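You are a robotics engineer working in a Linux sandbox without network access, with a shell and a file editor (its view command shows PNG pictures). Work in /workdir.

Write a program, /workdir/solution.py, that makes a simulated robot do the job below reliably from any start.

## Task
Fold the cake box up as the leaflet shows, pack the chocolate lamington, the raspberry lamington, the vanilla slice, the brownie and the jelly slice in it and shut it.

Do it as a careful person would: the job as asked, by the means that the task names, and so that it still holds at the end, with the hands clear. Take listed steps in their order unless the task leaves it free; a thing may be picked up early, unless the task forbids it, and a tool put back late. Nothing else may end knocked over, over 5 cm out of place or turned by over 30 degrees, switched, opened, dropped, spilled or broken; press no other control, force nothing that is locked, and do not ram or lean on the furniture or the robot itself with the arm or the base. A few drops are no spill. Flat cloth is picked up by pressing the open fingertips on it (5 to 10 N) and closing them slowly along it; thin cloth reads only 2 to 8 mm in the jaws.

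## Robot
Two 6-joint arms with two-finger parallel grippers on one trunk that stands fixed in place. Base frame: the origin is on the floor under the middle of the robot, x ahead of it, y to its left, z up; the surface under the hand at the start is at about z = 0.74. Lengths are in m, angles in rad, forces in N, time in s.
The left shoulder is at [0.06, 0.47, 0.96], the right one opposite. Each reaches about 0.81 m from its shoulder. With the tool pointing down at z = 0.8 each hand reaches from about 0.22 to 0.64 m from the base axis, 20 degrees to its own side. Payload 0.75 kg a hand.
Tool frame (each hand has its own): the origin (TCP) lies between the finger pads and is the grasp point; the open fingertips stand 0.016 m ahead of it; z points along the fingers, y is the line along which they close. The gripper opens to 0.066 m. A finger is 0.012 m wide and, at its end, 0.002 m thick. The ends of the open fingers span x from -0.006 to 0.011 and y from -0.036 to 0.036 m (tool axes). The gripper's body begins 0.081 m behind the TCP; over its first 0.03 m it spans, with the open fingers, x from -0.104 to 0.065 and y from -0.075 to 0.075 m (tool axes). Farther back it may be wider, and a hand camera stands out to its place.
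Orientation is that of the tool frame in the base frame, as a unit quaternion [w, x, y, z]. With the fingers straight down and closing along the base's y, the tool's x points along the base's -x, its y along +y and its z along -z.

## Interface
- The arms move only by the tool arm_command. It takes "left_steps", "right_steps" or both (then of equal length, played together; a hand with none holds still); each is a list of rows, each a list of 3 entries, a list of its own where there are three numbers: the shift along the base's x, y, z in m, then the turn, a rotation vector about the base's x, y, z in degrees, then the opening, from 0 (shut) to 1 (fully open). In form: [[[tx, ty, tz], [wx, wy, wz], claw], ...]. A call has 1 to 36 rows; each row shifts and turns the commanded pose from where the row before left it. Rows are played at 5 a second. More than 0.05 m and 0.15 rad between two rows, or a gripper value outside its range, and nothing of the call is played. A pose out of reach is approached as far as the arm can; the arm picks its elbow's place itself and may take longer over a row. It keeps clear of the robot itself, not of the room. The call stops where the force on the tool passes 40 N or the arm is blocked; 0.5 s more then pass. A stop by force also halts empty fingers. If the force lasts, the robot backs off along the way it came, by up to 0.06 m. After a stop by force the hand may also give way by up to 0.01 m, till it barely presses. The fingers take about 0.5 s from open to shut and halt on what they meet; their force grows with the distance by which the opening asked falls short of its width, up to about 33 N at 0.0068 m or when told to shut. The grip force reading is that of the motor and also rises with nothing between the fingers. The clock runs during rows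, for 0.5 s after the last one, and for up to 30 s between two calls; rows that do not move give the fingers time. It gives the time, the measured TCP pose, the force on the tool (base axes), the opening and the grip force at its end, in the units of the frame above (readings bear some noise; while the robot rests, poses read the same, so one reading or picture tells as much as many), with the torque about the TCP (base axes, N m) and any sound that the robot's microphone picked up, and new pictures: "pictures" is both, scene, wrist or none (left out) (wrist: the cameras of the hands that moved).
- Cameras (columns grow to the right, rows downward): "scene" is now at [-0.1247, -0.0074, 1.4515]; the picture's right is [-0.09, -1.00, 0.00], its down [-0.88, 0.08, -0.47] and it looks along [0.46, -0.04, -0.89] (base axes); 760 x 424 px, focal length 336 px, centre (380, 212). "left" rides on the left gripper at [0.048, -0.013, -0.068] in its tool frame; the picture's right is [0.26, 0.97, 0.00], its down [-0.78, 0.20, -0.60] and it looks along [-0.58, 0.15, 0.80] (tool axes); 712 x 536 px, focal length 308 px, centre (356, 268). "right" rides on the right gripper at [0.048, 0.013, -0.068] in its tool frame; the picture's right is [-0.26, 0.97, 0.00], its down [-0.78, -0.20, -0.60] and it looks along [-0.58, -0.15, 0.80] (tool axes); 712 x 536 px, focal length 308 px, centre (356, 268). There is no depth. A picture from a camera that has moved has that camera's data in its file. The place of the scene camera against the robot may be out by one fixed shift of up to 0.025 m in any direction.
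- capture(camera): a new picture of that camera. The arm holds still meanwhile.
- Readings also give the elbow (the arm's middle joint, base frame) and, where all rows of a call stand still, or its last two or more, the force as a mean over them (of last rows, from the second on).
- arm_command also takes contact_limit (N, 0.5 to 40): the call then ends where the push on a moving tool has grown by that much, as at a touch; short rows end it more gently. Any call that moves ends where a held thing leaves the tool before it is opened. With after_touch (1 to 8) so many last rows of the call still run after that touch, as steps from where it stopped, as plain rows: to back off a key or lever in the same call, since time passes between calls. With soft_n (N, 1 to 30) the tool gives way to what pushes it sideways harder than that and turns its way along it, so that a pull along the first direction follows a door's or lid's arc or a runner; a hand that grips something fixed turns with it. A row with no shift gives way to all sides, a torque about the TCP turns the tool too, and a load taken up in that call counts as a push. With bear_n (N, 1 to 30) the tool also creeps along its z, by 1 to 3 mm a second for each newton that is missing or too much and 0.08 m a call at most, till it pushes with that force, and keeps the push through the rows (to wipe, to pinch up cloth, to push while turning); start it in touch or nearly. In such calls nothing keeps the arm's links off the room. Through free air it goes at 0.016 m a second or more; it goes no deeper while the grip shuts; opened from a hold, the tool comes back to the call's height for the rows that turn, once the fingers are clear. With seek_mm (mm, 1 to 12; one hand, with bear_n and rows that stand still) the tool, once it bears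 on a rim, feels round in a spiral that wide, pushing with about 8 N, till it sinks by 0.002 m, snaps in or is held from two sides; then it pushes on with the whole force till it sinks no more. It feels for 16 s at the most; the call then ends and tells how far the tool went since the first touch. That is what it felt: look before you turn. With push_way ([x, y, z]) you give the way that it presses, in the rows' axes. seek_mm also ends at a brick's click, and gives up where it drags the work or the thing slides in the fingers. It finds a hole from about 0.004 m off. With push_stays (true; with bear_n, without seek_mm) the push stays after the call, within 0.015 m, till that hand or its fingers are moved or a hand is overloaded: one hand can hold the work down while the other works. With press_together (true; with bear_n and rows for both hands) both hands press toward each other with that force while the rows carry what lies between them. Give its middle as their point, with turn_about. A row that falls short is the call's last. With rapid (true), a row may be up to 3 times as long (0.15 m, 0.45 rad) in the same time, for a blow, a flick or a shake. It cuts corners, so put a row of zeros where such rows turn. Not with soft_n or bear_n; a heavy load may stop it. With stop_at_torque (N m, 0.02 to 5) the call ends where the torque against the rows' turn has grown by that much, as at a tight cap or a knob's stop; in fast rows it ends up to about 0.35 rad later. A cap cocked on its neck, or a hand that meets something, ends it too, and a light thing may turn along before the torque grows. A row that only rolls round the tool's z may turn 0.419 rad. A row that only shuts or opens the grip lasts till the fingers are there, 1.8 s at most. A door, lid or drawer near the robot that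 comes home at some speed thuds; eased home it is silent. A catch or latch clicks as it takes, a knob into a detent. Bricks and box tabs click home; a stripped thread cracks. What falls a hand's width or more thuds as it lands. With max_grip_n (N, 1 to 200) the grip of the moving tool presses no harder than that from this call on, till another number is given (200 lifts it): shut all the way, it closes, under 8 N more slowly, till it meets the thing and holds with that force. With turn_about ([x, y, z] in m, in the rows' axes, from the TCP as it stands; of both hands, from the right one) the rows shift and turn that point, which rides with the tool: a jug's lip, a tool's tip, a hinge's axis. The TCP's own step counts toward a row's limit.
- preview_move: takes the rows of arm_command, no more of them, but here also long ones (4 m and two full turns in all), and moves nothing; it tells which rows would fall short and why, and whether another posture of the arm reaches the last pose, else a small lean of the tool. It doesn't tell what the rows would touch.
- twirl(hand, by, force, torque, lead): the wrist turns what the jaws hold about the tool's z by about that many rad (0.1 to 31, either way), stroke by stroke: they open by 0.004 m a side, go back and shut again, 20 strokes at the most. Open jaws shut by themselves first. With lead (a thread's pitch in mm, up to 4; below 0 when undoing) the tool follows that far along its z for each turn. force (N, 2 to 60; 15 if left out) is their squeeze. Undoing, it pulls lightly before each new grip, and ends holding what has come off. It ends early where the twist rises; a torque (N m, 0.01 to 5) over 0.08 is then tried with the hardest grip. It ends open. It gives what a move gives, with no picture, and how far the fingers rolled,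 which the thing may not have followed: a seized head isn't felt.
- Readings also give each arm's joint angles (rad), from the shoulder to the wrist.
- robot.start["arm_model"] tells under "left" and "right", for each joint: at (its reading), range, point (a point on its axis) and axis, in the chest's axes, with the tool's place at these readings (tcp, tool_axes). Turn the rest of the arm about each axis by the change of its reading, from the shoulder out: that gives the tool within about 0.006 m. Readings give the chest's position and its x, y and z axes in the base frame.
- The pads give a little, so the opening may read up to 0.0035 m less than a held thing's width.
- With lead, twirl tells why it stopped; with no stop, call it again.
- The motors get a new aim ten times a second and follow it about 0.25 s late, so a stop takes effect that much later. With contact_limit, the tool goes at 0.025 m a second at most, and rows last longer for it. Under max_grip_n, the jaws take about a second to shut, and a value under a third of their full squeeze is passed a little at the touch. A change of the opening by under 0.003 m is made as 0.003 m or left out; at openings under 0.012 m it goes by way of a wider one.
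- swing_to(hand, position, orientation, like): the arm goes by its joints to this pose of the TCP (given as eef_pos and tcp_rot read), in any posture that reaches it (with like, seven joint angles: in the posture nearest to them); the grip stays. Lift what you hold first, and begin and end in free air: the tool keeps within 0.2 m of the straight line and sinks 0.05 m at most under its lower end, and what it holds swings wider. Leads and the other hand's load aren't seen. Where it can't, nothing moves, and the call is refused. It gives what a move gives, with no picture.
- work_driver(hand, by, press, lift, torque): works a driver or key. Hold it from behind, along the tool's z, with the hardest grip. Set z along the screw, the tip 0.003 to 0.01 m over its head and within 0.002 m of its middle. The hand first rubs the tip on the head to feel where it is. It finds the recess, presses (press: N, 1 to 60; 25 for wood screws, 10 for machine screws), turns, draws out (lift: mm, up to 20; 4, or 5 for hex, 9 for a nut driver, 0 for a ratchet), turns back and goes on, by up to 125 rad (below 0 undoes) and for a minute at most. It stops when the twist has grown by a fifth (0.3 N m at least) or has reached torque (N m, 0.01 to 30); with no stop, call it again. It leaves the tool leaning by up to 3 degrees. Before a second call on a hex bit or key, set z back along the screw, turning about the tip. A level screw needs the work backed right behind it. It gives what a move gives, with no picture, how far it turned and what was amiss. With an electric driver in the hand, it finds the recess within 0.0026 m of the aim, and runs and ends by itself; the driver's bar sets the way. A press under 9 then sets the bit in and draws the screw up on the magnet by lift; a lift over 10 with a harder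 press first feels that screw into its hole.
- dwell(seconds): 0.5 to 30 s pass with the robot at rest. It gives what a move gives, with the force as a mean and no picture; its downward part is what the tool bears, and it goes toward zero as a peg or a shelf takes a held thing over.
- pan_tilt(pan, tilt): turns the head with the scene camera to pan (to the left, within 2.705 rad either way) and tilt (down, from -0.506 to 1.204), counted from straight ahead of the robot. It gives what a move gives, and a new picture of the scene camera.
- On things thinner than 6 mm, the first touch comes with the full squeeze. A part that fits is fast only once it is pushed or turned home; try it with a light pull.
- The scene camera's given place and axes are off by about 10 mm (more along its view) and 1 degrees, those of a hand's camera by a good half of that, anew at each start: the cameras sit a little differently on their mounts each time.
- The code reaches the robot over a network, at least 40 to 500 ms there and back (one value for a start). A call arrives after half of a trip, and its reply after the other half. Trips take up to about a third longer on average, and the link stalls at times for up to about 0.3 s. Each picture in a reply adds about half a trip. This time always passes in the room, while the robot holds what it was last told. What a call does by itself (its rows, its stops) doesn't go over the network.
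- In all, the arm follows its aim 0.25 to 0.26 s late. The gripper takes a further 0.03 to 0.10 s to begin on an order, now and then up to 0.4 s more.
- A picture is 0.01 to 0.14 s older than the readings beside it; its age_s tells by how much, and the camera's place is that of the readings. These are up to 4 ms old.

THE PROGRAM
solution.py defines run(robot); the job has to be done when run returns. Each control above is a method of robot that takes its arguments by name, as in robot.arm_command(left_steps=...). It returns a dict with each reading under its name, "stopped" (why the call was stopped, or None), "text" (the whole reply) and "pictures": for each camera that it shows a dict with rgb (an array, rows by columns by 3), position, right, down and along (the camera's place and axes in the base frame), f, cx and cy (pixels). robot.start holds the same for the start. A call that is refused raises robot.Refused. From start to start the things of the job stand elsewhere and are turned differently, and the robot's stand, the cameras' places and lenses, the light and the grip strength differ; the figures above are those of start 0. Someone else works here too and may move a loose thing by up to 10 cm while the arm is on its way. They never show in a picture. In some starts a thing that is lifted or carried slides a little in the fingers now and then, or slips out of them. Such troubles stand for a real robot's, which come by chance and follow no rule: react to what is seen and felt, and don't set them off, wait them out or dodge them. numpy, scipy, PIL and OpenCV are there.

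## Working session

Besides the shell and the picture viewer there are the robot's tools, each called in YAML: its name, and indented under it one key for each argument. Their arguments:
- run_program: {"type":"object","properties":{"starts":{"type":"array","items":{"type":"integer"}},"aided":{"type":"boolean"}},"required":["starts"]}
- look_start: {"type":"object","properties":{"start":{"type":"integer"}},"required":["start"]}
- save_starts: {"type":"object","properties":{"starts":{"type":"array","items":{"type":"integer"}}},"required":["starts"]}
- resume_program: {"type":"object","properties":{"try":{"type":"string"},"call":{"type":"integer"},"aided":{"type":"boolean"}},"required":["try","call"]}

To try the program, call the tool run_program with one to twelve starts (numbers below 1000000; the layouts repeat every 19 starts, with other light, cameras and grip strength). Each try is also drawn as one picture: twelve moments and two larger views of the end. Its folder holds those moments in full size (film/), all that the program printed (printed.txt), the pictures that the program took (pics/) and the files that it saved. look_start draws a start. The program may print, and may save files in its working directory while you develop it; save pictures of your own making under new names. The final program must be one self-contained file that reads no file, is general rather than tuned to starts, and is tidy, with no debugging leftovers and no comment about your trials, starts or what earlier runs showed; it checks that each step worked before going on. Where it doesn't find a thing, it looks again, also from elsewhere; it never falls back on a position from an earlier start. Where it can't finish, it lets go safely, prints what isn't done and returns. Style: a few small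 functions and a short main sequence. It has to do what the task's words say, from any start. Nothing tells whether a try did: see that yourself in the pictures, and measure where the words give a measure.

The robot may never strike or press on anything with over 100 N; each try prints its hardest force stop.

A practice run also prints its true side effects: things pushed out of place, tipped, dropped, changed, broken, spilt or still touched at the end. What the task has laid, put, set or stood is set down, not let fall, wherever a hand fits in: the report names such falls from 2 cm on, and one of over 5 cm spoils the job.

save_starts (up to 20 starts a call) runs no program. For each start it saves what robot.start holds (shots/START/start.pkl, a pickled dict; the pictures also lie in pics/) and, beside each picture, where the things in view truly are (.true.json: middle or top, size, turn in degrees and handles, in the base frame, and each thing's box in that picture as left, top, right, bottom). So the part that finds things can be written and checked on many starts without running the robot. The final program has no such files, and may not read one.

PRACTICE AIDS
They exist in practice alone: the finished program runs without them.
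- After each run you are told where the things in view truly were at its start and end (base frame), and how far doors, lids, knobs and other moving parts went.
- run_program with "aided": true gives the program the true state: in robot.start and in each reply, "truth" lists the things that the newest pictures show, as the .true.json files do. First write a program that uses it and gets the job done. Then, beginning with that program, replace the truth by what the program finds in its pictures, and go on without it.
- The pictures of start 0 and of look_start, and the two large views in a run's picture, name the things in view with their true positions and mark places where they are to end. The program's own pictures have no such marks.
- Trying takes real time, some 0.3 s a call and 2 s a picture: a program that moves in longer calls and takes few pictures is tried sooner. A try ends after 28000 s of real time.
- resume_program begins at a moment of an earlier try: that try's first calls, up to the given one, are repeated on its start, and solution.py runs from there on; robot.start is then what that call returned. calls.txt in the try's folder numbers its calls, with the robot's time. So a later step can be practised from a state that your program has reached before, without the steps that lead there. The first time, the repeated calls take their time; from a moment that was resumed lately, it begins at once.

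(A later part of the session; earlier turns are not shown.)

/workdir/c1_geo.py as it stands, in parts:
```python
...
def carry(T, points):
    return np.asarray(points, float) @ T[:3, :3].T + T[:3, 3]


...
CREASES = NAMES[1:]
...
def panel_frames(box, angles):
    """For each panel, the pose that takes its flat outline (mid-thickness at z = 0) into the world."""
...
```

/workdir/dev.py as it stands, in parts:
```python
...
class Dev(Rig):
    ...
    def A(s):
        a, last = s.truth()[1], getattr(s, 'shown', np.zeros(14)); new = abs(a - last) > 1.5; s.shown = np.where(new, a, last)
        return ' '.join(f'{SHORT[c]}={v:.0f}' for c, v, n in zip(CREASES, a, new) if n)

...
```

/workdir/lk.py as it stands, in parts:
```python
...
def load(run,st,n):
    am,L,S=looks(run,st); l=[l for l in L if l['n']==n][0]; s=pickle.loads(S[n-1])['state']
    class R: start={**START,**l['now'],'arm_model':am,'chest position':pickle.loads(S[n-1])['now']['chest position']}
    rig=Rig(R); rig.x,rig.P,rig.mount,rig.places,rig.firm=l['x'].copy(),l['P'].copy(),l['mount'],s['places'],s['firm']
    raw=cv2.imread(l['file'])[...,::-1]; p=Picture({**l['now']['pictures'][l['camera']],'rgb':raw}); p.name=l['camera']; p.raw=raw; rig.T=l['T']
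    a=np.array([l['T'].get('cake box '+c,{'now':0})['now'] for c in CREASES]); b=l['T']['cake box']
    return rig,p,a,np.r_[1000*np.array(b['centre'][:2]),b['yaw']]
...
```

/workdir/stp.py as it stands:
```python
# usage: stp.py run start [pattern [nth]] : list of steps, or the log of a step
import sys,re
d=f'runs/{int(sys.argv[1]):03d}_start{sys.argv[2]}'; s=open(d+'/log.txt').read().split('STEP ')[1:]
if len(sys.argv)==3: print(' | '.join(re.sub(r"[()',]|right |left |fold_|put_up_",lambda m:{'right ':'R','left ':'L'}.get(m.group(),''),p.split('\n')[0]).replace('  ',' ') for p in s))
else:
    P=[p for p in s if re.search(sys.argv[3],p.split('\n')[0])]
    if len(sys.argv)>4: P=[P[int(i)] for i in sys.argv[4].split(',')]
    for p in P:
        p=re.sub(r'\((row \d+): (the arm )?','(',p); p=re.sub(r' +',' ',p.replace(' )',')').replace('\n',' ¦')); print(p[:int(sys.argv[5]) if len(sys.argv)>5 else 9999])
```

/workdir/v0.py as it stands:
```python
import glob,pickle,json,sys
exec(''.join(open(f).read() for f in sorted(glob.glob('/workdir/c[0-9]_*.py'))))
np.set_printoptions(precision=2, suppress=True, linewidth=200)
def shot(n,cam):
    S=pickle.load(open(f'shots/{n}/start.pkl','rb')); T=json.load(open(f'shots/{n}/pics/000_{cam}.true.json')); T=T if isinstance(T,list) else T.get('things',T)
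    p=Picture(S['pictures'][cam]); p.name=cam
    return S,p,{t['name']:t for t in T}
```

```bash
cd /workdir; cat cl.sh; cat w2.py; for s in 13 11 17 4 16 6 2; do echo "== $s"; sh cl.sh 66 $s lock_front 0 2600 | tail -c 1500; done
```

```text
# usage: cl.sh run start [pattern nth chars] : compact step log
python3 stp.py "$@" | sed 's/ b-\?[0-9]*,-\?[0-9]*,\(-\?[0-9]*\) y-\?[0-9]*/ z\1/g; s/the force on the tool passed its limit at/FORCE/g; s/(the readings are from after the stop); th[a-z]*//g; s/; the commanded pose is now the measured one//g'
from lk import *
def tab(run,st,a,b,step=1):
    S=pickle.load(open(f'runs/{run:03d}_start{st}/states.pkl','rb')); out=[]
    for n in range(a,b+1,step):
        if n not in S: continue
        s=pickle.loads(S[n]); T=s['T']; A=np.array([T.get('cake box '+c,{'now':0})['now'] for c in CREASES])
        p=carry(panel_frames(np.eye(4),A)['inner wall'],(50,-208.7,0))
        out.append(f"{n}:{A[6]:.1f}/{A[7]:.0f} y{p[1]:.1f} z{p[2]:.1f} w{1000*s['now']['left_width']:.0f}")
    print(st,' | '.join(out))
tab(66,13,383,394); tab(66,13,410,421); tab(66,13,437,447); tab(66,13,464,482)
for st,n in ((5,312),(6,318),(11,290),(17,321),(2,310),(4,269),(8,240),(16,310),(1,250)): tab(66,st,n-(6 if st in(11,16) else 3),n)
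== 13
W=88 WT=80 IW=57) [381](-3,-60,19 w32 g1 F1,1,5 z-1 WT=84 IW=64) [382](-4,-67,15 w21 g4 F1,2,8 z-1 WT=88 IW=75) [383] stopped in row 3 (left hand): the held thing left the tool ¦ [384](-3,-76,13 w10 g4 F-5,1,6 z-1 FW=90 WT=70 IW=109) [385](-3,-75,13 w9 g24 F-8,-0,8 z-1 WT=72)rock [386](1,-75,12 w10 g31 F0,-2,8 z0 WT=75 IW=105) [386](1,-75,12 w10 g31 F0,-2,8 z0) [388](1,-74,12 w11 g33 F-2,-0,5 z0)rock [389](-2,-72,11 w8 g33 F-3,1,4 z5 WT=72 IW=108 BW=-2) [389](-2,-72,11 w8 g33 F-3,1,4 z5) [391](-3,-72,9 w8 g33 F-5,2,1 z3)rock [392](0,-75,10 w14 g33 F1,-2,8 z0 WT=79 IW=102 BW=0) [392](0,-75,10 w14 g33 F1,-2,8 z0) [394](-0,-74,9 w14 g33 F5,-2,5 z0) [396](-1,-73,9 w14 g33 F3,-0,5 z0) [398](-1,-74,9 w14 g33 F-0,-1,6 z0) [400](-1,-74,9 w14 g33 F1,-1,5 z0 WT=77 IW=104) [402](-1,-74,9 w14 g33 F-0,-1,7 z0) [404](-1,-73,9 w14 g33 F-1,-1,5 z-1) [406](-1,-74,9 w14 g32 F0,-2,5 z0) [408](-1,-74,9 w14 g33 F0,-1,5 z0) [410](-1,-74,9 w14 g33 F0,-1,5 z0)rock [413](-2,-72,9 w11 g33 F-0,0,6 z-1 WT=75 IW=105) [413](-2,-72,9 w11 g33 F-0,0,6 z-1) [415](-2,-73,9 w11 g33 F-2,-0,6 z0)rock [416](-3,-72,8 w8 g32 F-5,1,3 z5 WT=71 IW=109 BW=-2) [416](-3,-72,8 w8 g32 F-5,1,3 z5) [418](-3,-73,8 w9 g16 F-3,1,1 z3)rock [419](1,-76,8 w14 g32 F3,-3,6 z0 WT=76 IW=104 BW=0) [419](1,-76,8 w14 g32 F3,-3,6 z0) [421](0,-75,8 w15 g33 F3,-2,6 z0) [423](-0,-74,7 w15 g33 F-0,-0,7 z-1) [425](0,-74,7 w15 g33 F4,-1,7 z0) [427](-1,-74,8 w15 g33 F-2,0,7 z0) [429](-0,-73,7 w15 g33 F2,-1,6 z0) [431](-1,-73,7 w14 g33 F-2,-1,5 
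== 11
lock_front () 253 ¦arrange [400.5 353.7] -> [400.5 353.7] 1 [0] 10 ¦ <255 s0.99 b-4,3 y1 WT=42~48 LID=0~-4> <256 l0.95 b-5,2 y0 WT=42~47 LID=0~-4>lock [259](0,-169,104 w66 g0 F-5,3,0 z0 FW=52) [265](2,-50,64 w66 g0 F-0,-2,3 z-1 RFE=105 LFE=102 FW=92 WT=61 IW=7) [266](2,-43,49 w62 g0 F-2,1,10 z-1 RS=84 IW=29) [267](2,-38,57 w59 g0 F3,-3,-1 z-1 RFE=94 LFE=94 FW=89 IW=18) [268](0,-39,42 w59 g1 F2,0,6 z-1 RS=87 LS=87 RFE=90 LFE=90 FW=86 WT=77 IW=28) [269](-1,-38,50 w59 g1 F-1,-1,-1 z-1 WT=72 IW=20) [270](1,-41,41 w60 g2 F2,2,8 z0 IW=34) [271](-2,-47,30 w54 g1 F2,0,5 z0 RS=89 LS=89 WT=91 IW=32) [272](-3,-52,26 w44 g1 F1,1,6 z-1 FW=88 WT=96 IW=36) [273](-3,-58,20 w34 g2 F1,1,4 z-1 IW=47) [274](-5,-68,17 w23 g3 F3,-1,5 z-1 IW=63) [275](-3,-73,16 w22 g24 F2,3,9 z-1) [276](-3,-73,16 w22 g24 F2,2,12 z-1 IW=65) [278](-6,-79,16 w21 g21 F-0,-0,4 z-1 WT=90 IW=72) [280](-6,-80,15 w20 g21 F1,-2,7 z-1 WT=84 IW=82) [282](-8,-80,15 w16 g17 F1,-2,5 z-1 WT=75 IW=96) [284](-8,-80,14 w9 g21 F3,-2,4 z-1 FW=90 WT=72 IW=108)rock [285](-8,-81,13 w11 g25 F0,0,10 z-1 WT=77 IW=103) [285](-8,-81,13 w11 g25 F0,0,10 z-1) [287](-7,-81,12 w11 g24 F1,-2,3 z0)rock [288](-8,-79,12 w8 g24 F-5,3,3 z4 BW=-2) [288](-8,-79,12 w8 g24 F-5,3,3 z4) [290] heard: click, click ¦ [290](-8,-78,11 w9 g24 F-4,3,1 z1 WT=80 IW=100)judge 584: ¦ <295 s0.98 l1.00 b-4,3 y1 LID=0~-4> ¦
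== 17
lock_front () 297 ¦arrange [403.4 358.5] -> [403.4 358.5] 1 [0] 10 ¦ <299 s0.99 b-5,4 y-0 BW=-0~4 LID=0~-5> <300 l0.99 b-5,4 y-0 BW=-0~4 LID=0~-5>lock [301](-0,-171,106 w66 g0 F0,-1,2 z0 FW=53) [307](1,-50,64 w66 g0 F2,-2,4 z-1 RFE=107 LFE=105 FW=92 WT=60 IW=8) [308](1,-45,50 w63 g1 F-3,1,16 z-1 RS=83 WT=53 IW=38) [309](-2,-37,55 w59 g0 F4,-3,-1 z-1 RFE=97 LFE=97 FW=90 WT=59 IW=24) [310](-2,-38,40 w60 g1 F2,0,6 z-1 RS=86 LS=86 RFE=93 LFE=93 WT=64 IW=45) [311](-5,-35,48 w59 g0 F0,-0,-3 z-1 IW=32) [312](-2,-39,37 w60 g1 F1,1,7 z-1 RFE=89 LFE=89 FW=86 WT=70 IW=45) [313](-3,-45,31 w53 g2 F3,1,6 z0 RS=88 LS=88 WT=77 IW=52) [314](-3,-52,25 w44 g1 F3,-1,5 z-1 FW=88 WT=86 IW=55) [315](-4,-59,20 w34 g1 F1,0,4 z-1 RS=89 LS=89 IW=59) [316](-5,-66,16 w22 g2 F4,-2,1 z-1 WT=93 IW=68) [317](-5,-76,17 w19 g26 F5,-2,2 z-1 WT=84 IW=82) [318](-5,-76,17 w18 g25 F5,-1,0 z0) [320](-5,-76,17 w8 g30 F1,-1,1 z0 FW=90 WT=71 IW=109) [321] heard: click, click ¦rock [321](-4,-78,17 w10 g33 F4,-2,6 z0 WT=79 IW=101) [321](-4,-78,17 w10 g33 F4,-2,6 z0)judge 565: ¦ <326 s0.98 l0.99 b-5,4 y1 BW=-0~4 LID=0~-5> ¦
== 4
lock_front () 238 ¦arrange [398.2 329.9] -> [398.2 329.9] 3 [0] 10 ¦ <240 s0.97 b1,-7 y-1 WT=41~46> <241 l0.96 b1,-7 y-1 WT=41~46>lock [245](1,-168,105 w66 g0 F1,-1,-4 z0 FW=52) [251](3,-47,67 w66 g0 F-1,0,3 z-1 RS=78 RFE=108 LFE=102 FW=91 WT=60 IW=6) [252](3,-41,51 w63 g0 F-2,1,10 z-1 RS=84 RFE=112 IW=27) [253](2,-33,51 w60 g0 F3,-4,-1 z-1 LS=85 RFE=105 WT=66 IW=20) [254](3,-38,45 w60 g3 F-1,2,9 z-1 RS=87 LS=87 RFE=97 LFE=95 FW=86 WT=73 IW=26) [255](1,-33,47 w60 g0 F1,-2,-1 z-1 RFE=94 FW=89 IW=20) [256](3,-39,43 w60 g2 F-0,1,7 z-1 RFE=89 LFE=89 FW=85 WT=77 IW=27) [257](-0,-44,33 w54 g1 F3,0,5 z-1 RS=89 LS=89 FW=87 WT=89 IW=29) [258](-3,-50,28 w44 g1 F2,1,5 z-1 WT=96 IW=31) [259](-4,-56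,22 w32 g1 F0,1,5 z-1 IW=47) [260](-4,-63,18 w21 g8 F2,1,10 z-1 FW=89 IW=63) [261](-3,-71,18 w21 g31 F2,4,11 z-1) [262](-3,-71,18 w21 g31 F1,3,12 z-1 IW=65) [264](-7,-78,17 w20 g29 F-0,-1,6 z-1 WT=89 IW=74) [266](-8,-79,17 w8 g31 F-1,-0,3 z0 WT=72 IW=108)rock [267](-8,-81,16 w10 g31 F3,-2,11 z-1 FW=90 WT=77 IW=103) [267](-8,-81,16 w10 g31 F3,-2,11 z-1) [269] heard: click, click ¦ [269](-8,-79,16 w11 g31 F3,-2,6 z0 WT=79 IW=101)judge 505: ¦ <274 s0.98 l0.99 b2,-6 y-0 LID=0~-4> ¦
== 16
lock_front () 277 ¦arrange [404.3 377.9] -> [404.3 377.9] 1 [0] 10 ¦ <279 s0.96 b13,-2 y-0 BW=-0~4 LID=0~-4> <280 l0.96 b13,-2 y-0 BW=-0~4 LID=0~-4>lock [284](0,-171,107 w66 g0 F2,-2,-3 z0) [290](1,-48,65 w66 g0 F-2,-0,4 z-1 LFE=105 FW=92 WT=60 IW=8) [291](1,-43,50 w62 g0 F-2,-1,11 z-1 RS=83 LS=83 WT=55 IW=33) [292](-0,-33,57 w62 g0 F4,-4,-2 z0 LFE=96 FW=90 WT=60 IW=20) [293](-1,-37,42 w59 g0 F1,3,5 z-1 RS=86 LS=86 LFE=89 FW=85 WT=70 IW=37) [294](-3,-35,53 w62 g0 F0,-0,-3 z0 WT=65 IW=26) [295](-2,-39,40 w59 g1 F1,1,5 z-1 IW=45) [296](-3,-44,33 w54 g1 F1,1,5 z0 WT=76) [297](-4,-51,28 w44 g1 F2,1,5 z-1 RS=89 LS=89 FW=88 WT=87) [298](-3,-56,22 w34 g1 F3,1,5 z-1 IW=58) [299](-2,-63,19 w20 g6 F1,2,9 z-1 WT=93 IW=69) [300](-1,-70,19 w19 g29 F2,4,14 z-1 WT=88 IW=75) [301](-1,-70,19 w19 g29 F2,3,14 z-1) [303](-6,-78,17 w9 g18 F-1,-0,4 z-1 FW=90 WT=72 IW=108)rock [304](-6,-80,16 w11 g31 F1,-1,11 z-1 WT=78 IW=103) [304](-6,-80,16 w11 g31 F1,-1,11 z-1) [306](-7,-78,15 w11 g31 F1,-1,7 z0)rock [307](-8,-78,14 w8 g31 F-5,3,6 z5 WT=74 IW=106 BW=-3) [307](-8,-78,14 w8 g31 F-5,3,6 z5) [309](-8,-76,12 w8 g30 F-2,1,2 z3 WT=77 IW=103) [310] heard: click, click ¦rock [310](-7,-80,11 w14 g31 F4,-2,8 z0 WT=80 IW=100 BW=0) [310](-7,-80,11 w14 g31 F4,-2,8 z0)judge 477: ¦ <315 s0.98 l0.98 b12,-4 y-1 RFE=80~90 LID=0~-4>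 ¦
== 6
lock_front () 284 ¦arrange [360.6 357.2] -> [360.6 357.2] 0 [0] 10 ¦ <286 s0.98 b11,-2 y1 WT=43~49 LID=0~-5> <287 l0.96 b10,-2 y1 WT=43~48 BW=-0~4 LID=0~-5>lock [290](0,-172,104 w66 g0 F-0,1,-2 z0 FW=51 WT=43) [296](2,-52,63 w66 g0 F-1,-0,3 z-1 RS=81 RFE=108 LFE=105 FW=92 WT=64 IW=7) [297](1,-45,49 w62 g0 F-1,-1,10 z-1 RS=84 WT=57 IW=33) [298](-1,-36,54 w59 g0 F3,-2,-3 z0 RFE=97 LFE=97 FW=90 WT=63 IW=21) [299](-0,-39,41 w60 g1 F1,1,5 z-1 RS=86 LS=87 RFE=90 LFE=91 FW=86 WT=73 IW=32) [300](-3,-36,50 w59 g0 F0,-1,-3 z-1 WT=69 IW=23) [301](0,-40,40 w60 g1 F0,2,7 z-1 LFE=89 WT=70 IW=37) [302](-1,-48,30 w54 g1 F1,1,5 z-1 RS=88 LS=88 WT=83) [303](-2,-51,24 w44 g0 F3,1,4 z-1 FW=88 WT=93) [304](-1,-59,20 w32 g1 F2,-1,3 z-1 RS=90 LS=90 WT=96 IW=48) [305](0,-66,18 w22 g5 F3,-1,4 z-1 IW=63) [306](1,-70,18 w21 g27 F0,4,15 z-1) [307](1,-70,18 w21 g26 F-0,5,14 z-1 IW=65) [309](-2,-77,17 w21 g26 F2,-1,8 z-1 WT=90 IW=72) [311](-4,-77,16 w19 g24 F-1,-2,4 z0 WT=84 IW=81) [313](-4,-77,16 w16 g18 F-1,-0,4 z0 RS=88 LS=88 FW=89 WT=75 IW=95) [315](-5,-77,16 w8 g19 F-0,-1,2 z0 WT=72 IW=109)rock [316](-4,-78,15 w11 g25 F-2,-0,13 z-1 WT=79 IW=101) [316](-4,-78,15 w11 g25 F-2,-0,13 z-1) [318] heard: click, click ¦ [318](-2,-77,15 w11 g27 F0,-1,6 z0)judge 511: ¦ <323 s0.97 l1.00 b11,-1 y0 BW=-0~4 LID=0~-5> ¦
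== 2
lock_front () 273 ¦arrange [388.2 355.4] -> [388.2 355.4] 8 [0] 10 ¦ <275 s0.97 b8,6 y1 RFE=78~86 WT=40~50> <276 l0.93 b7,5 y1 RFE=78~86 WT=40~49>lock [280](2,-167,105 w66 g0 F-2,1,-2 z0 FW=50 WT=40) [286](4,-50,66 w66 g0 F-1,-2,4 z-1 RS=80 RFE=107 LFE=105 FW=92 WT=60 IW=7) [287](3,-42,50 w62 g0 F-2,1,9 z-1 RS=83 WT=56 IW=32) [288](2,-35,57 w59 g0 F6,-5,-2 z-1 LS=84 RFE=96 LFE=96 FW=90 WT=60 IW=20) [289](0,-37,42 w59 g1 F-0,2,5 z-1 RS=86 LS=86 RFE=92 LFE=92 FW=87 WT=69 IW=35) [290](-0,-37,52 w59 g0 F-0,-0,-2 z-1 RFE=89 LFE=89 WT=66 IW=25) [291](1,-40,41 w59 g1 F1,0,6 z-1 FW=85 WT=70 IW=37) [292](-2,-45,32 w54 g1 F2,1,5 z0 RS=88 LS=88 FW=87 WT=80 IW=40) [293](-4,-51,25 w44 g1 F2,-1,4 z-1 WT=92) [294](-4,-55,19 w33 g1 F4,-2,2 z-1 RS=90 LS=90 FW=88 WT=96 IW=49) [295](-4,-64,16 w22 g4 F4,-2,2 z-1 IW=63) [296](-3,-72,17 w22 g22 F3,0,7 z-1) [297](-3,-72,17 w22 g22 F3,0,6 z-1 IW=64) [299](-4,-76,17 w21 g21 F2,-2,3 z-1 WT=92 IW=70) [301](-5,-77,17 w20 g20 F4,-3,3 z-1 WT=88 IW=76) [303](-5,-78,17 w19 g20 F1,-2,1 z-1 WT=83 IW=83) [305](-5,-78,17 w14 g17 F1,-1,1 z0 RS=88 LS=88 WT=72 IW=100) [307](-5,-78,17 w9 g22 F2,-2,0 z0 FW=90 IW=108)rock [308](-5,-79,17 w11 g22 F4,-3,5 z-1 WT=78 IW=102) [308](-5,-79,17 w11 g22 F4,-3,5 z-1) [310] heard: click, click ¦ [310](-5,-79,17 w11 g22 F2,-1,2 z0)judge 454: ¦ <315 s0.97 l1.00 b7,5 y1 LID=-0~-4> ¦
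```

```bash
cd /workdir; sh cl.sh 66 13 lock_front 0 12000 | tail -c 900; echo; python3 - <<'E'
from lk import *
S=pickle.load(open('runs/066_start13/states.pkl','rb'))
last=None
for n in sorted(S):
    if n<480: continue
    s=pickle.loads(S[n]); T=s['T']; A=np.array([T.get('cake box '+c,{'now':0})['now'] for c in CREASES])
    p=carry(panel_frames(np.eye(4),A)['inner wall'],(50,-208.7,0))
    cur=np.round(A[6:9])
    if last is None or abs(cur-last).max()>1.5: print(n,round(s['now']['time_s']),A[6:9],p[1:],round(1000*s['now']['left_width'])); last=cur
E
```

```text
3,5 w15 g32 F5,-2,7 z0) [450](1,-72,5 w14 g33 F-0,-0,6 z0) [452](1,-73,5 w15 g33 F4,-1,7 z0) [454](1,-73,6 w15 g33 F0,-0,7 z-1 WT=76 IW=105) [456](1,-73,5 w14 g33 F0,-0,7 z0) [458](1,-73,5 w14 g32 F1,-1,7 z0) [460](1,-73,6 w15 g33 F1,-1,8 z0) [462](1,-73,5 w14 g33 F-1,-1,6 z0) [464](0,-73,5 w14 g33 F0,-1,7 z0)rock [467](-0,-71,4 w11 g33 F0,1,9 z-1 WT=74 IW=107) [467](-0,-71,4 w11 g33 F0,1,9 z-1) [469](0,-72,4 w11 g33 F1,0,7 z0)rock [470](-3,-72,3 w8 g33 F-5,2,1 z5 WT=72 IW=108 BW=-2) [470](-3,-72,3 w8 g33 F-5,2,1 z5) [472](-3,-72,3 w8 g32 F-5,2,3 z3 WT=73 IW=107)rock [473](0,-76,4 w14 g33 F1,-3,9 z0 WT=76 IW=104 BW=0)judge 260:64,53,57 439:86,81,100 389:77,69,89 259:65,46,31 243:63,49,0 ¦ <478 s0.98 l0.94 b6,1 y-0 RS=88~86 LS=88~90 RFE=80~83 LFE=90~86 FW=90~86 WT=70~81 IW=109~100 BW=-0~4 LID=0~-5>judge 422: ¦ <480 s0.98 l0.99 b5,3 y-1 RFE=80~90 WT=70~79 IW=109~101 BW=-0~4 LID=0~-5> ¦

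480 870 [ 89.8  69.6 108.7] [-88.4   4.8] 66
491 889 [ 82.2  69.6 108.7] [-88.9   5.8] 65
492 891 [ 52.9  69.6 108.7] [-92.   9.] 65
498 925 [52.  69.6 60. ] [-73.3  47.8] 44
553 1063 [50.1 69.6 59.3] [-74.8  49.2] 59
560 1100 [50.1 44.5 59.3] [-83.1  72.1] 66
```

```bash
cd /workdir; for s in 16 11 17 4; do echo "== $s"; sh cl.sh 66 $s shut 0 1100; done; echo; sh cl.sh 66 16 shut 1 900; python3 - <<'E'
from lk import *
for st in (16,11,17,4):
    S=pickle.load(open(f'runs/066_start{st}/states.pkl','rb'))
    import re
    n=int(re.findall(r'STEP shut \(.*?\) (\d+)',open(f'runs/066_start{st}/log.txt').read())[0])
    s=pickle.loads(S[n]); T=s['T']; print(st,n,np.array([T.get('cake box '+c,{'now':0})['now'] for c in CREASES]))
E
```

```text
== 16
shut (55,) 656 ¦ <659 s0.96 b8,-5 y-1 BW=21~25 LW=100~106> <660 r0.97 b7,-5 y-1 BW=21~25 LW=100~106>stop 55 [663](-1,-103,38 w66 g0 F-2,-6,3 z-1 LS=89) [667](4,341,67 w65 g0 F6,4,-3 z-1) [668](8,267,162 w66 g0 F-2,6,5 z-1 LID=5) [669](4,117,173 w66 g0 F-5,2,0 z-1 LID=56) [670](6,87,128 w66 g0 F-2,3,6 z-1 RBE=89 BW=60 LID=60) [671](20,89,100 w66 g2 F-4,10,26 z-1 RBE=105 LBE=104 BW=65 RW=108 LW=108) [673](17,77,75 w66 g2 F-0,4,18 z-1 RBE=118 LBE=117 BW=68 RW=112 LW=112)l -16 -11 -6 [675](15,85,65 w66 g1 F4,3,14 z-1 RBE=121 LBE=120 RW=114) l -16 -9 -6 [676](14,84,65 w66 g1 F5,6,18 z-1) l -15 -8 -5 [677](14,82,65 w66 g1 F6,8,20 z-1 RBE=123 LBE=123 BW=71 RW=117) <678 s0.80 b7,-6 y-1 RBE=124~85 LBE=124~84 BW=71~89 FL=57~61 RW=118~99 LW=113~106> <679 r0.80 b6,-6 y-2 RBE=124~85 LBE=124~84 BW=72~89 FL=57~61 RW=119~99 LW=113~106>lag 4.9 l 13 3 10 [680](-12,67,47 w66 g1 F-1,5,8 z-1 RBE=120 LBE=120 BW=85 LID=84 RW=167) l 12 2 9 [681](-12,67,48 w66 g0 F-5,4,6 z-1 LID=82 R
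== 11
shut (55,) 638 ¦ <640 s0.97 b-3,0 y-0 LW=100~105> <641 r0.98 b-3,0 y-0 LW=100~105>stop 55 [644](-0,-102,37 w66 g0 F-1,-5,2 z-1) [648](4,342,70 w66 g0 F4,6,-0 z-1) [649](4,252,162 w66 g0 F1,1,-4 z-1 LID=3) [650](5,119,175 w66 g0 F-5,2,1 z-1 LID=7) [651](5,88,127 w66 g0 F1,1,3 z-1 RBE=90 BW=90 LID=21) [652](5,83,83 w66 g0 F1,1,4 z-1 LBE=90 LID=39) [654](5,77,65 w66 g0 F-3,3,4 z-1 LID=56)l -4 -8 3 [656](2,81,56 w66 g0 F-1,1,4 z-1 LID=63) l -3 -7 4 [657](1,80,56 w66 g0 F-0,2,3 z-1) l 1 -5 4 [658](-1,77,56 w66 g0 F-1,3,1 z-1) <659 s0.98 b-4,0 y-0 RBE=90~84 LBE=90~84 LW=100~105> <660 r0.95 b-4,0 y-0 RBE=90~84 LBE=90~84 FL=57~54 LW=100~105>lag 0.4 l 3 -3 3 r -1 -3 -1 [661](0,-107,136 w66 g0 F1,-0,-5 z-1 LID=65) l 2 -1 2 r -1 1 2 [662](1,-102,119 w66 g0 F-3,-5,2 z-1) l 2 1 1 r -2 0 1 [663](2,-97,111 w66 g0 F-1,-5,4 z-1 FL=70) l 3 5 -1 r 0 -1 -2 [664](-0,-87,105 w66 g0 F-2,-7,3 z-1 FL=90) l 3 5 -1 r 3 -3 0 [665](-3,-81,97 w66 g0 F-2,-8,4 z-1 FL=107) l 3 5 
== 17
shut (45,) 702 ¦ <704 s0.99 b-6,1 y-0 LW=98~103> <705 r0.97 b-5,1 y0 LW=98~103>stop 45 [708](1,-103,37 w66 g0 F-4,-5,3 z-1) [712](2,339,70 w66 g0 F4,7,-2 z-1) [713](-0,254,156 w66 g0 F-1,0,-4 z-1 LID=3) [714](-1,118,170 w66 g0 F-4,4,1 z-1 LID=7) [715](3,85,123 w66 g0 F1,2,3 z-1 RBE=90 BW=90 LID=23) [716](-0,82,78 w66 g0 F1,-1,5 z-1 LBE=90 LID=43) [718](-1,76,59 w66 g0 F-3,3,5 z-1 LID=62)l 2 -6 6 [720](-1,79,53 w66 g0 F-2,3,3 z-1 LID=67) l 3 -6 6 [721](-2,79,53 w66 g0 F-1,2,2 z-1) l 3 -4 6 [722](-2,77,53 w66 g0 F-1,2,-1 z-1) <723 s0.99 b-4,-0 y-1 RBE=90~86 LBE=90~85 FL=57~50 LW=98~103> <724 r0.96 b-5,1 y-1 RBE=90~86 LBE=90~85 FL=57~53 LW=98~103>lag -3.0 l 3 -1 4 [725](-3,75,57 w66 g0 F1,-0,-4 z-1 LID=64) l 3 -1 4 [726](-3,75,58 w66 g0 F-1,2,-2 z-1) l 3 -1 3 [727](-3,75,58 w66 g0 F-2,2,-3 z-1) <728 s0.99 b-5,-0 y-1 RBE=90~86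 LBE=90~85 FL=57~48 LW=98~103> <729 r0.97 b-6,0 y-0 RBE=90~86 LBE=90~85 FL=57~53 LW=98~103>lag -1.8 l 1 1 -1 r 1 -1 1 [730](-0,-110,136 w66 g0 F-5
== 4
shut (55,) 694 ¦ <697 s0.98 b3,-3 y-0 LW=100~105> <698 r0.98 b3,-3 y-0 LW=100~105>stop 55 [701](-1,-102,37 w66 g0 F-4,-7,3 z-1) [705](0,345,56 w66 g0 F4,8,-2 z-1) [706](3,253,160 w66 g0 F4,2,-3 z-1 LS=89 LID=4) [707](2,118,175 w66 g0 F4,1,-1 z-1 LID=8) [708](3,89,126 w66 g0 F1,2,3 z-1 RBE=90 BW=90 LID=20) [709](2,83,80 w66 g0 F2,1,5 z-1 LBE=90 LID=40) [711](2,76,64 w66 g1 F1,1,5 z-1 LID=57)l 2 -8 3 [713](-2,80,57 w66 g0 F-1,1,4 z-1 LID=63) l 3 -7 3 [714](-3,79,56 w66 g0 F-5,3,3 z-1) l 3 -3 3 [715](-3,75,56 w66 g0 F-2,2,3 z-1) <716 s0.95 b3,-2 y-0 RBE=90~84 LBE=90~83 LW=100~105> <717 r0.96 b2,-3 y-0 RBE=90~84 LBE=90~83 LW=100~105>lag 0.5 l 2 -1 2 r -2 -2 1 [718](2,-108,133 w66 g0 F-6,-7,3 z-1 LID=65) l 1 -1 2 r -1 -1 0 [719](1,-100,119 w66 g0 F-4,-7,2 z-1) l 1 1 1 r -1 0 0 [720](1,-96,111 w66 g0 F-4,-7,2 z-1 FL=70) l 2 5 0 r -1 0 -1 [721](1,-88,104 w66 g0 F-5,-10,3 z-1 BW=87 LID=70 FL=86) l 2 5 -1 r 2 -2 -1 [722](-2,-82,98 w66 g0 F-4,-11,3 z-1 BW=

shut (55,) 712 ¦ <715 s0.97 b5,-7 y-1 RBE=88~85 LBE=100~83> <716 r0.97 b4,-7 y-1 RBE=88~84 LBE=100~82>stop 55 [719](2,-99,42 w66 g0 F-2,-5,1 z-1 LBE=88) [723](-0,142,45 w34 g0 F-3,3,3 z-1) [724](0,97,52 w29 g0 F-3,5,3 z-1 BW=89 LID=65) [726](0,75,57 w66 g0 F-3,5,2 z-1 BW=86 LID=70)l 2 -4 8 [728](-2,76,52 w66 g0 F-2,3,3 z-1 LID=76) l 1 -4 6 [729](-2,76,53 w66 g0 F-2,2,-0 z-1) l 2 -4 6 [730](-2,76,53 w66 g0 F0,-1,-4 z-1) <731 s0.99 b4,-11 y-1 RBE=90~83 LBE=90~82 LID=75~72> <732 r0.89 b4,-9 y-1 RBE=90~82 LBE=90~81 LID=75~71>lag -3.5 l -1 0 -1 [733](1,73,63 w66 g0 F5,-4,-4 z-1 BW=84 LID=68) l 0 -1 1 [734](0,74,61 w66 g0 F-0,1,2 z-1) l 0 -1 1 [735](0,74,61 w66 g0 F0,-0,2 z-1) <736 s0.99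 b3,-12 y-1 RBE=89~82 LBE=89~81 BW=84~89 LID=68~64> <737 r0.89 b4,-10 y-1 RBE=89~81 LBE=89~81 BW=84~89 LID=68~63>lag 1.1
16 656 [ 89.   88.6  89.6  89.8  83.6  84.6  89.6  79.3  99.8  21.1  -1.3  56.7  99.7 100.3]
11 638 [88.8 88.7 89.6 89.6 83.3 83.6 89.5 80.1 99.  22.4 -1.3 57.4 99.3 99.9]
17 702 [ 88.5  88.5  89.9  89.6  84.5  84.5  89.6  78.1 101.   23.3  -1.4  57.   98.7  98.1]
4 694 [ 88.6  89.4  89.8  89.6  83.9  83.   89.6  79.4  99.7  19.5  -1.3  56.7  99.8 100.1]
```

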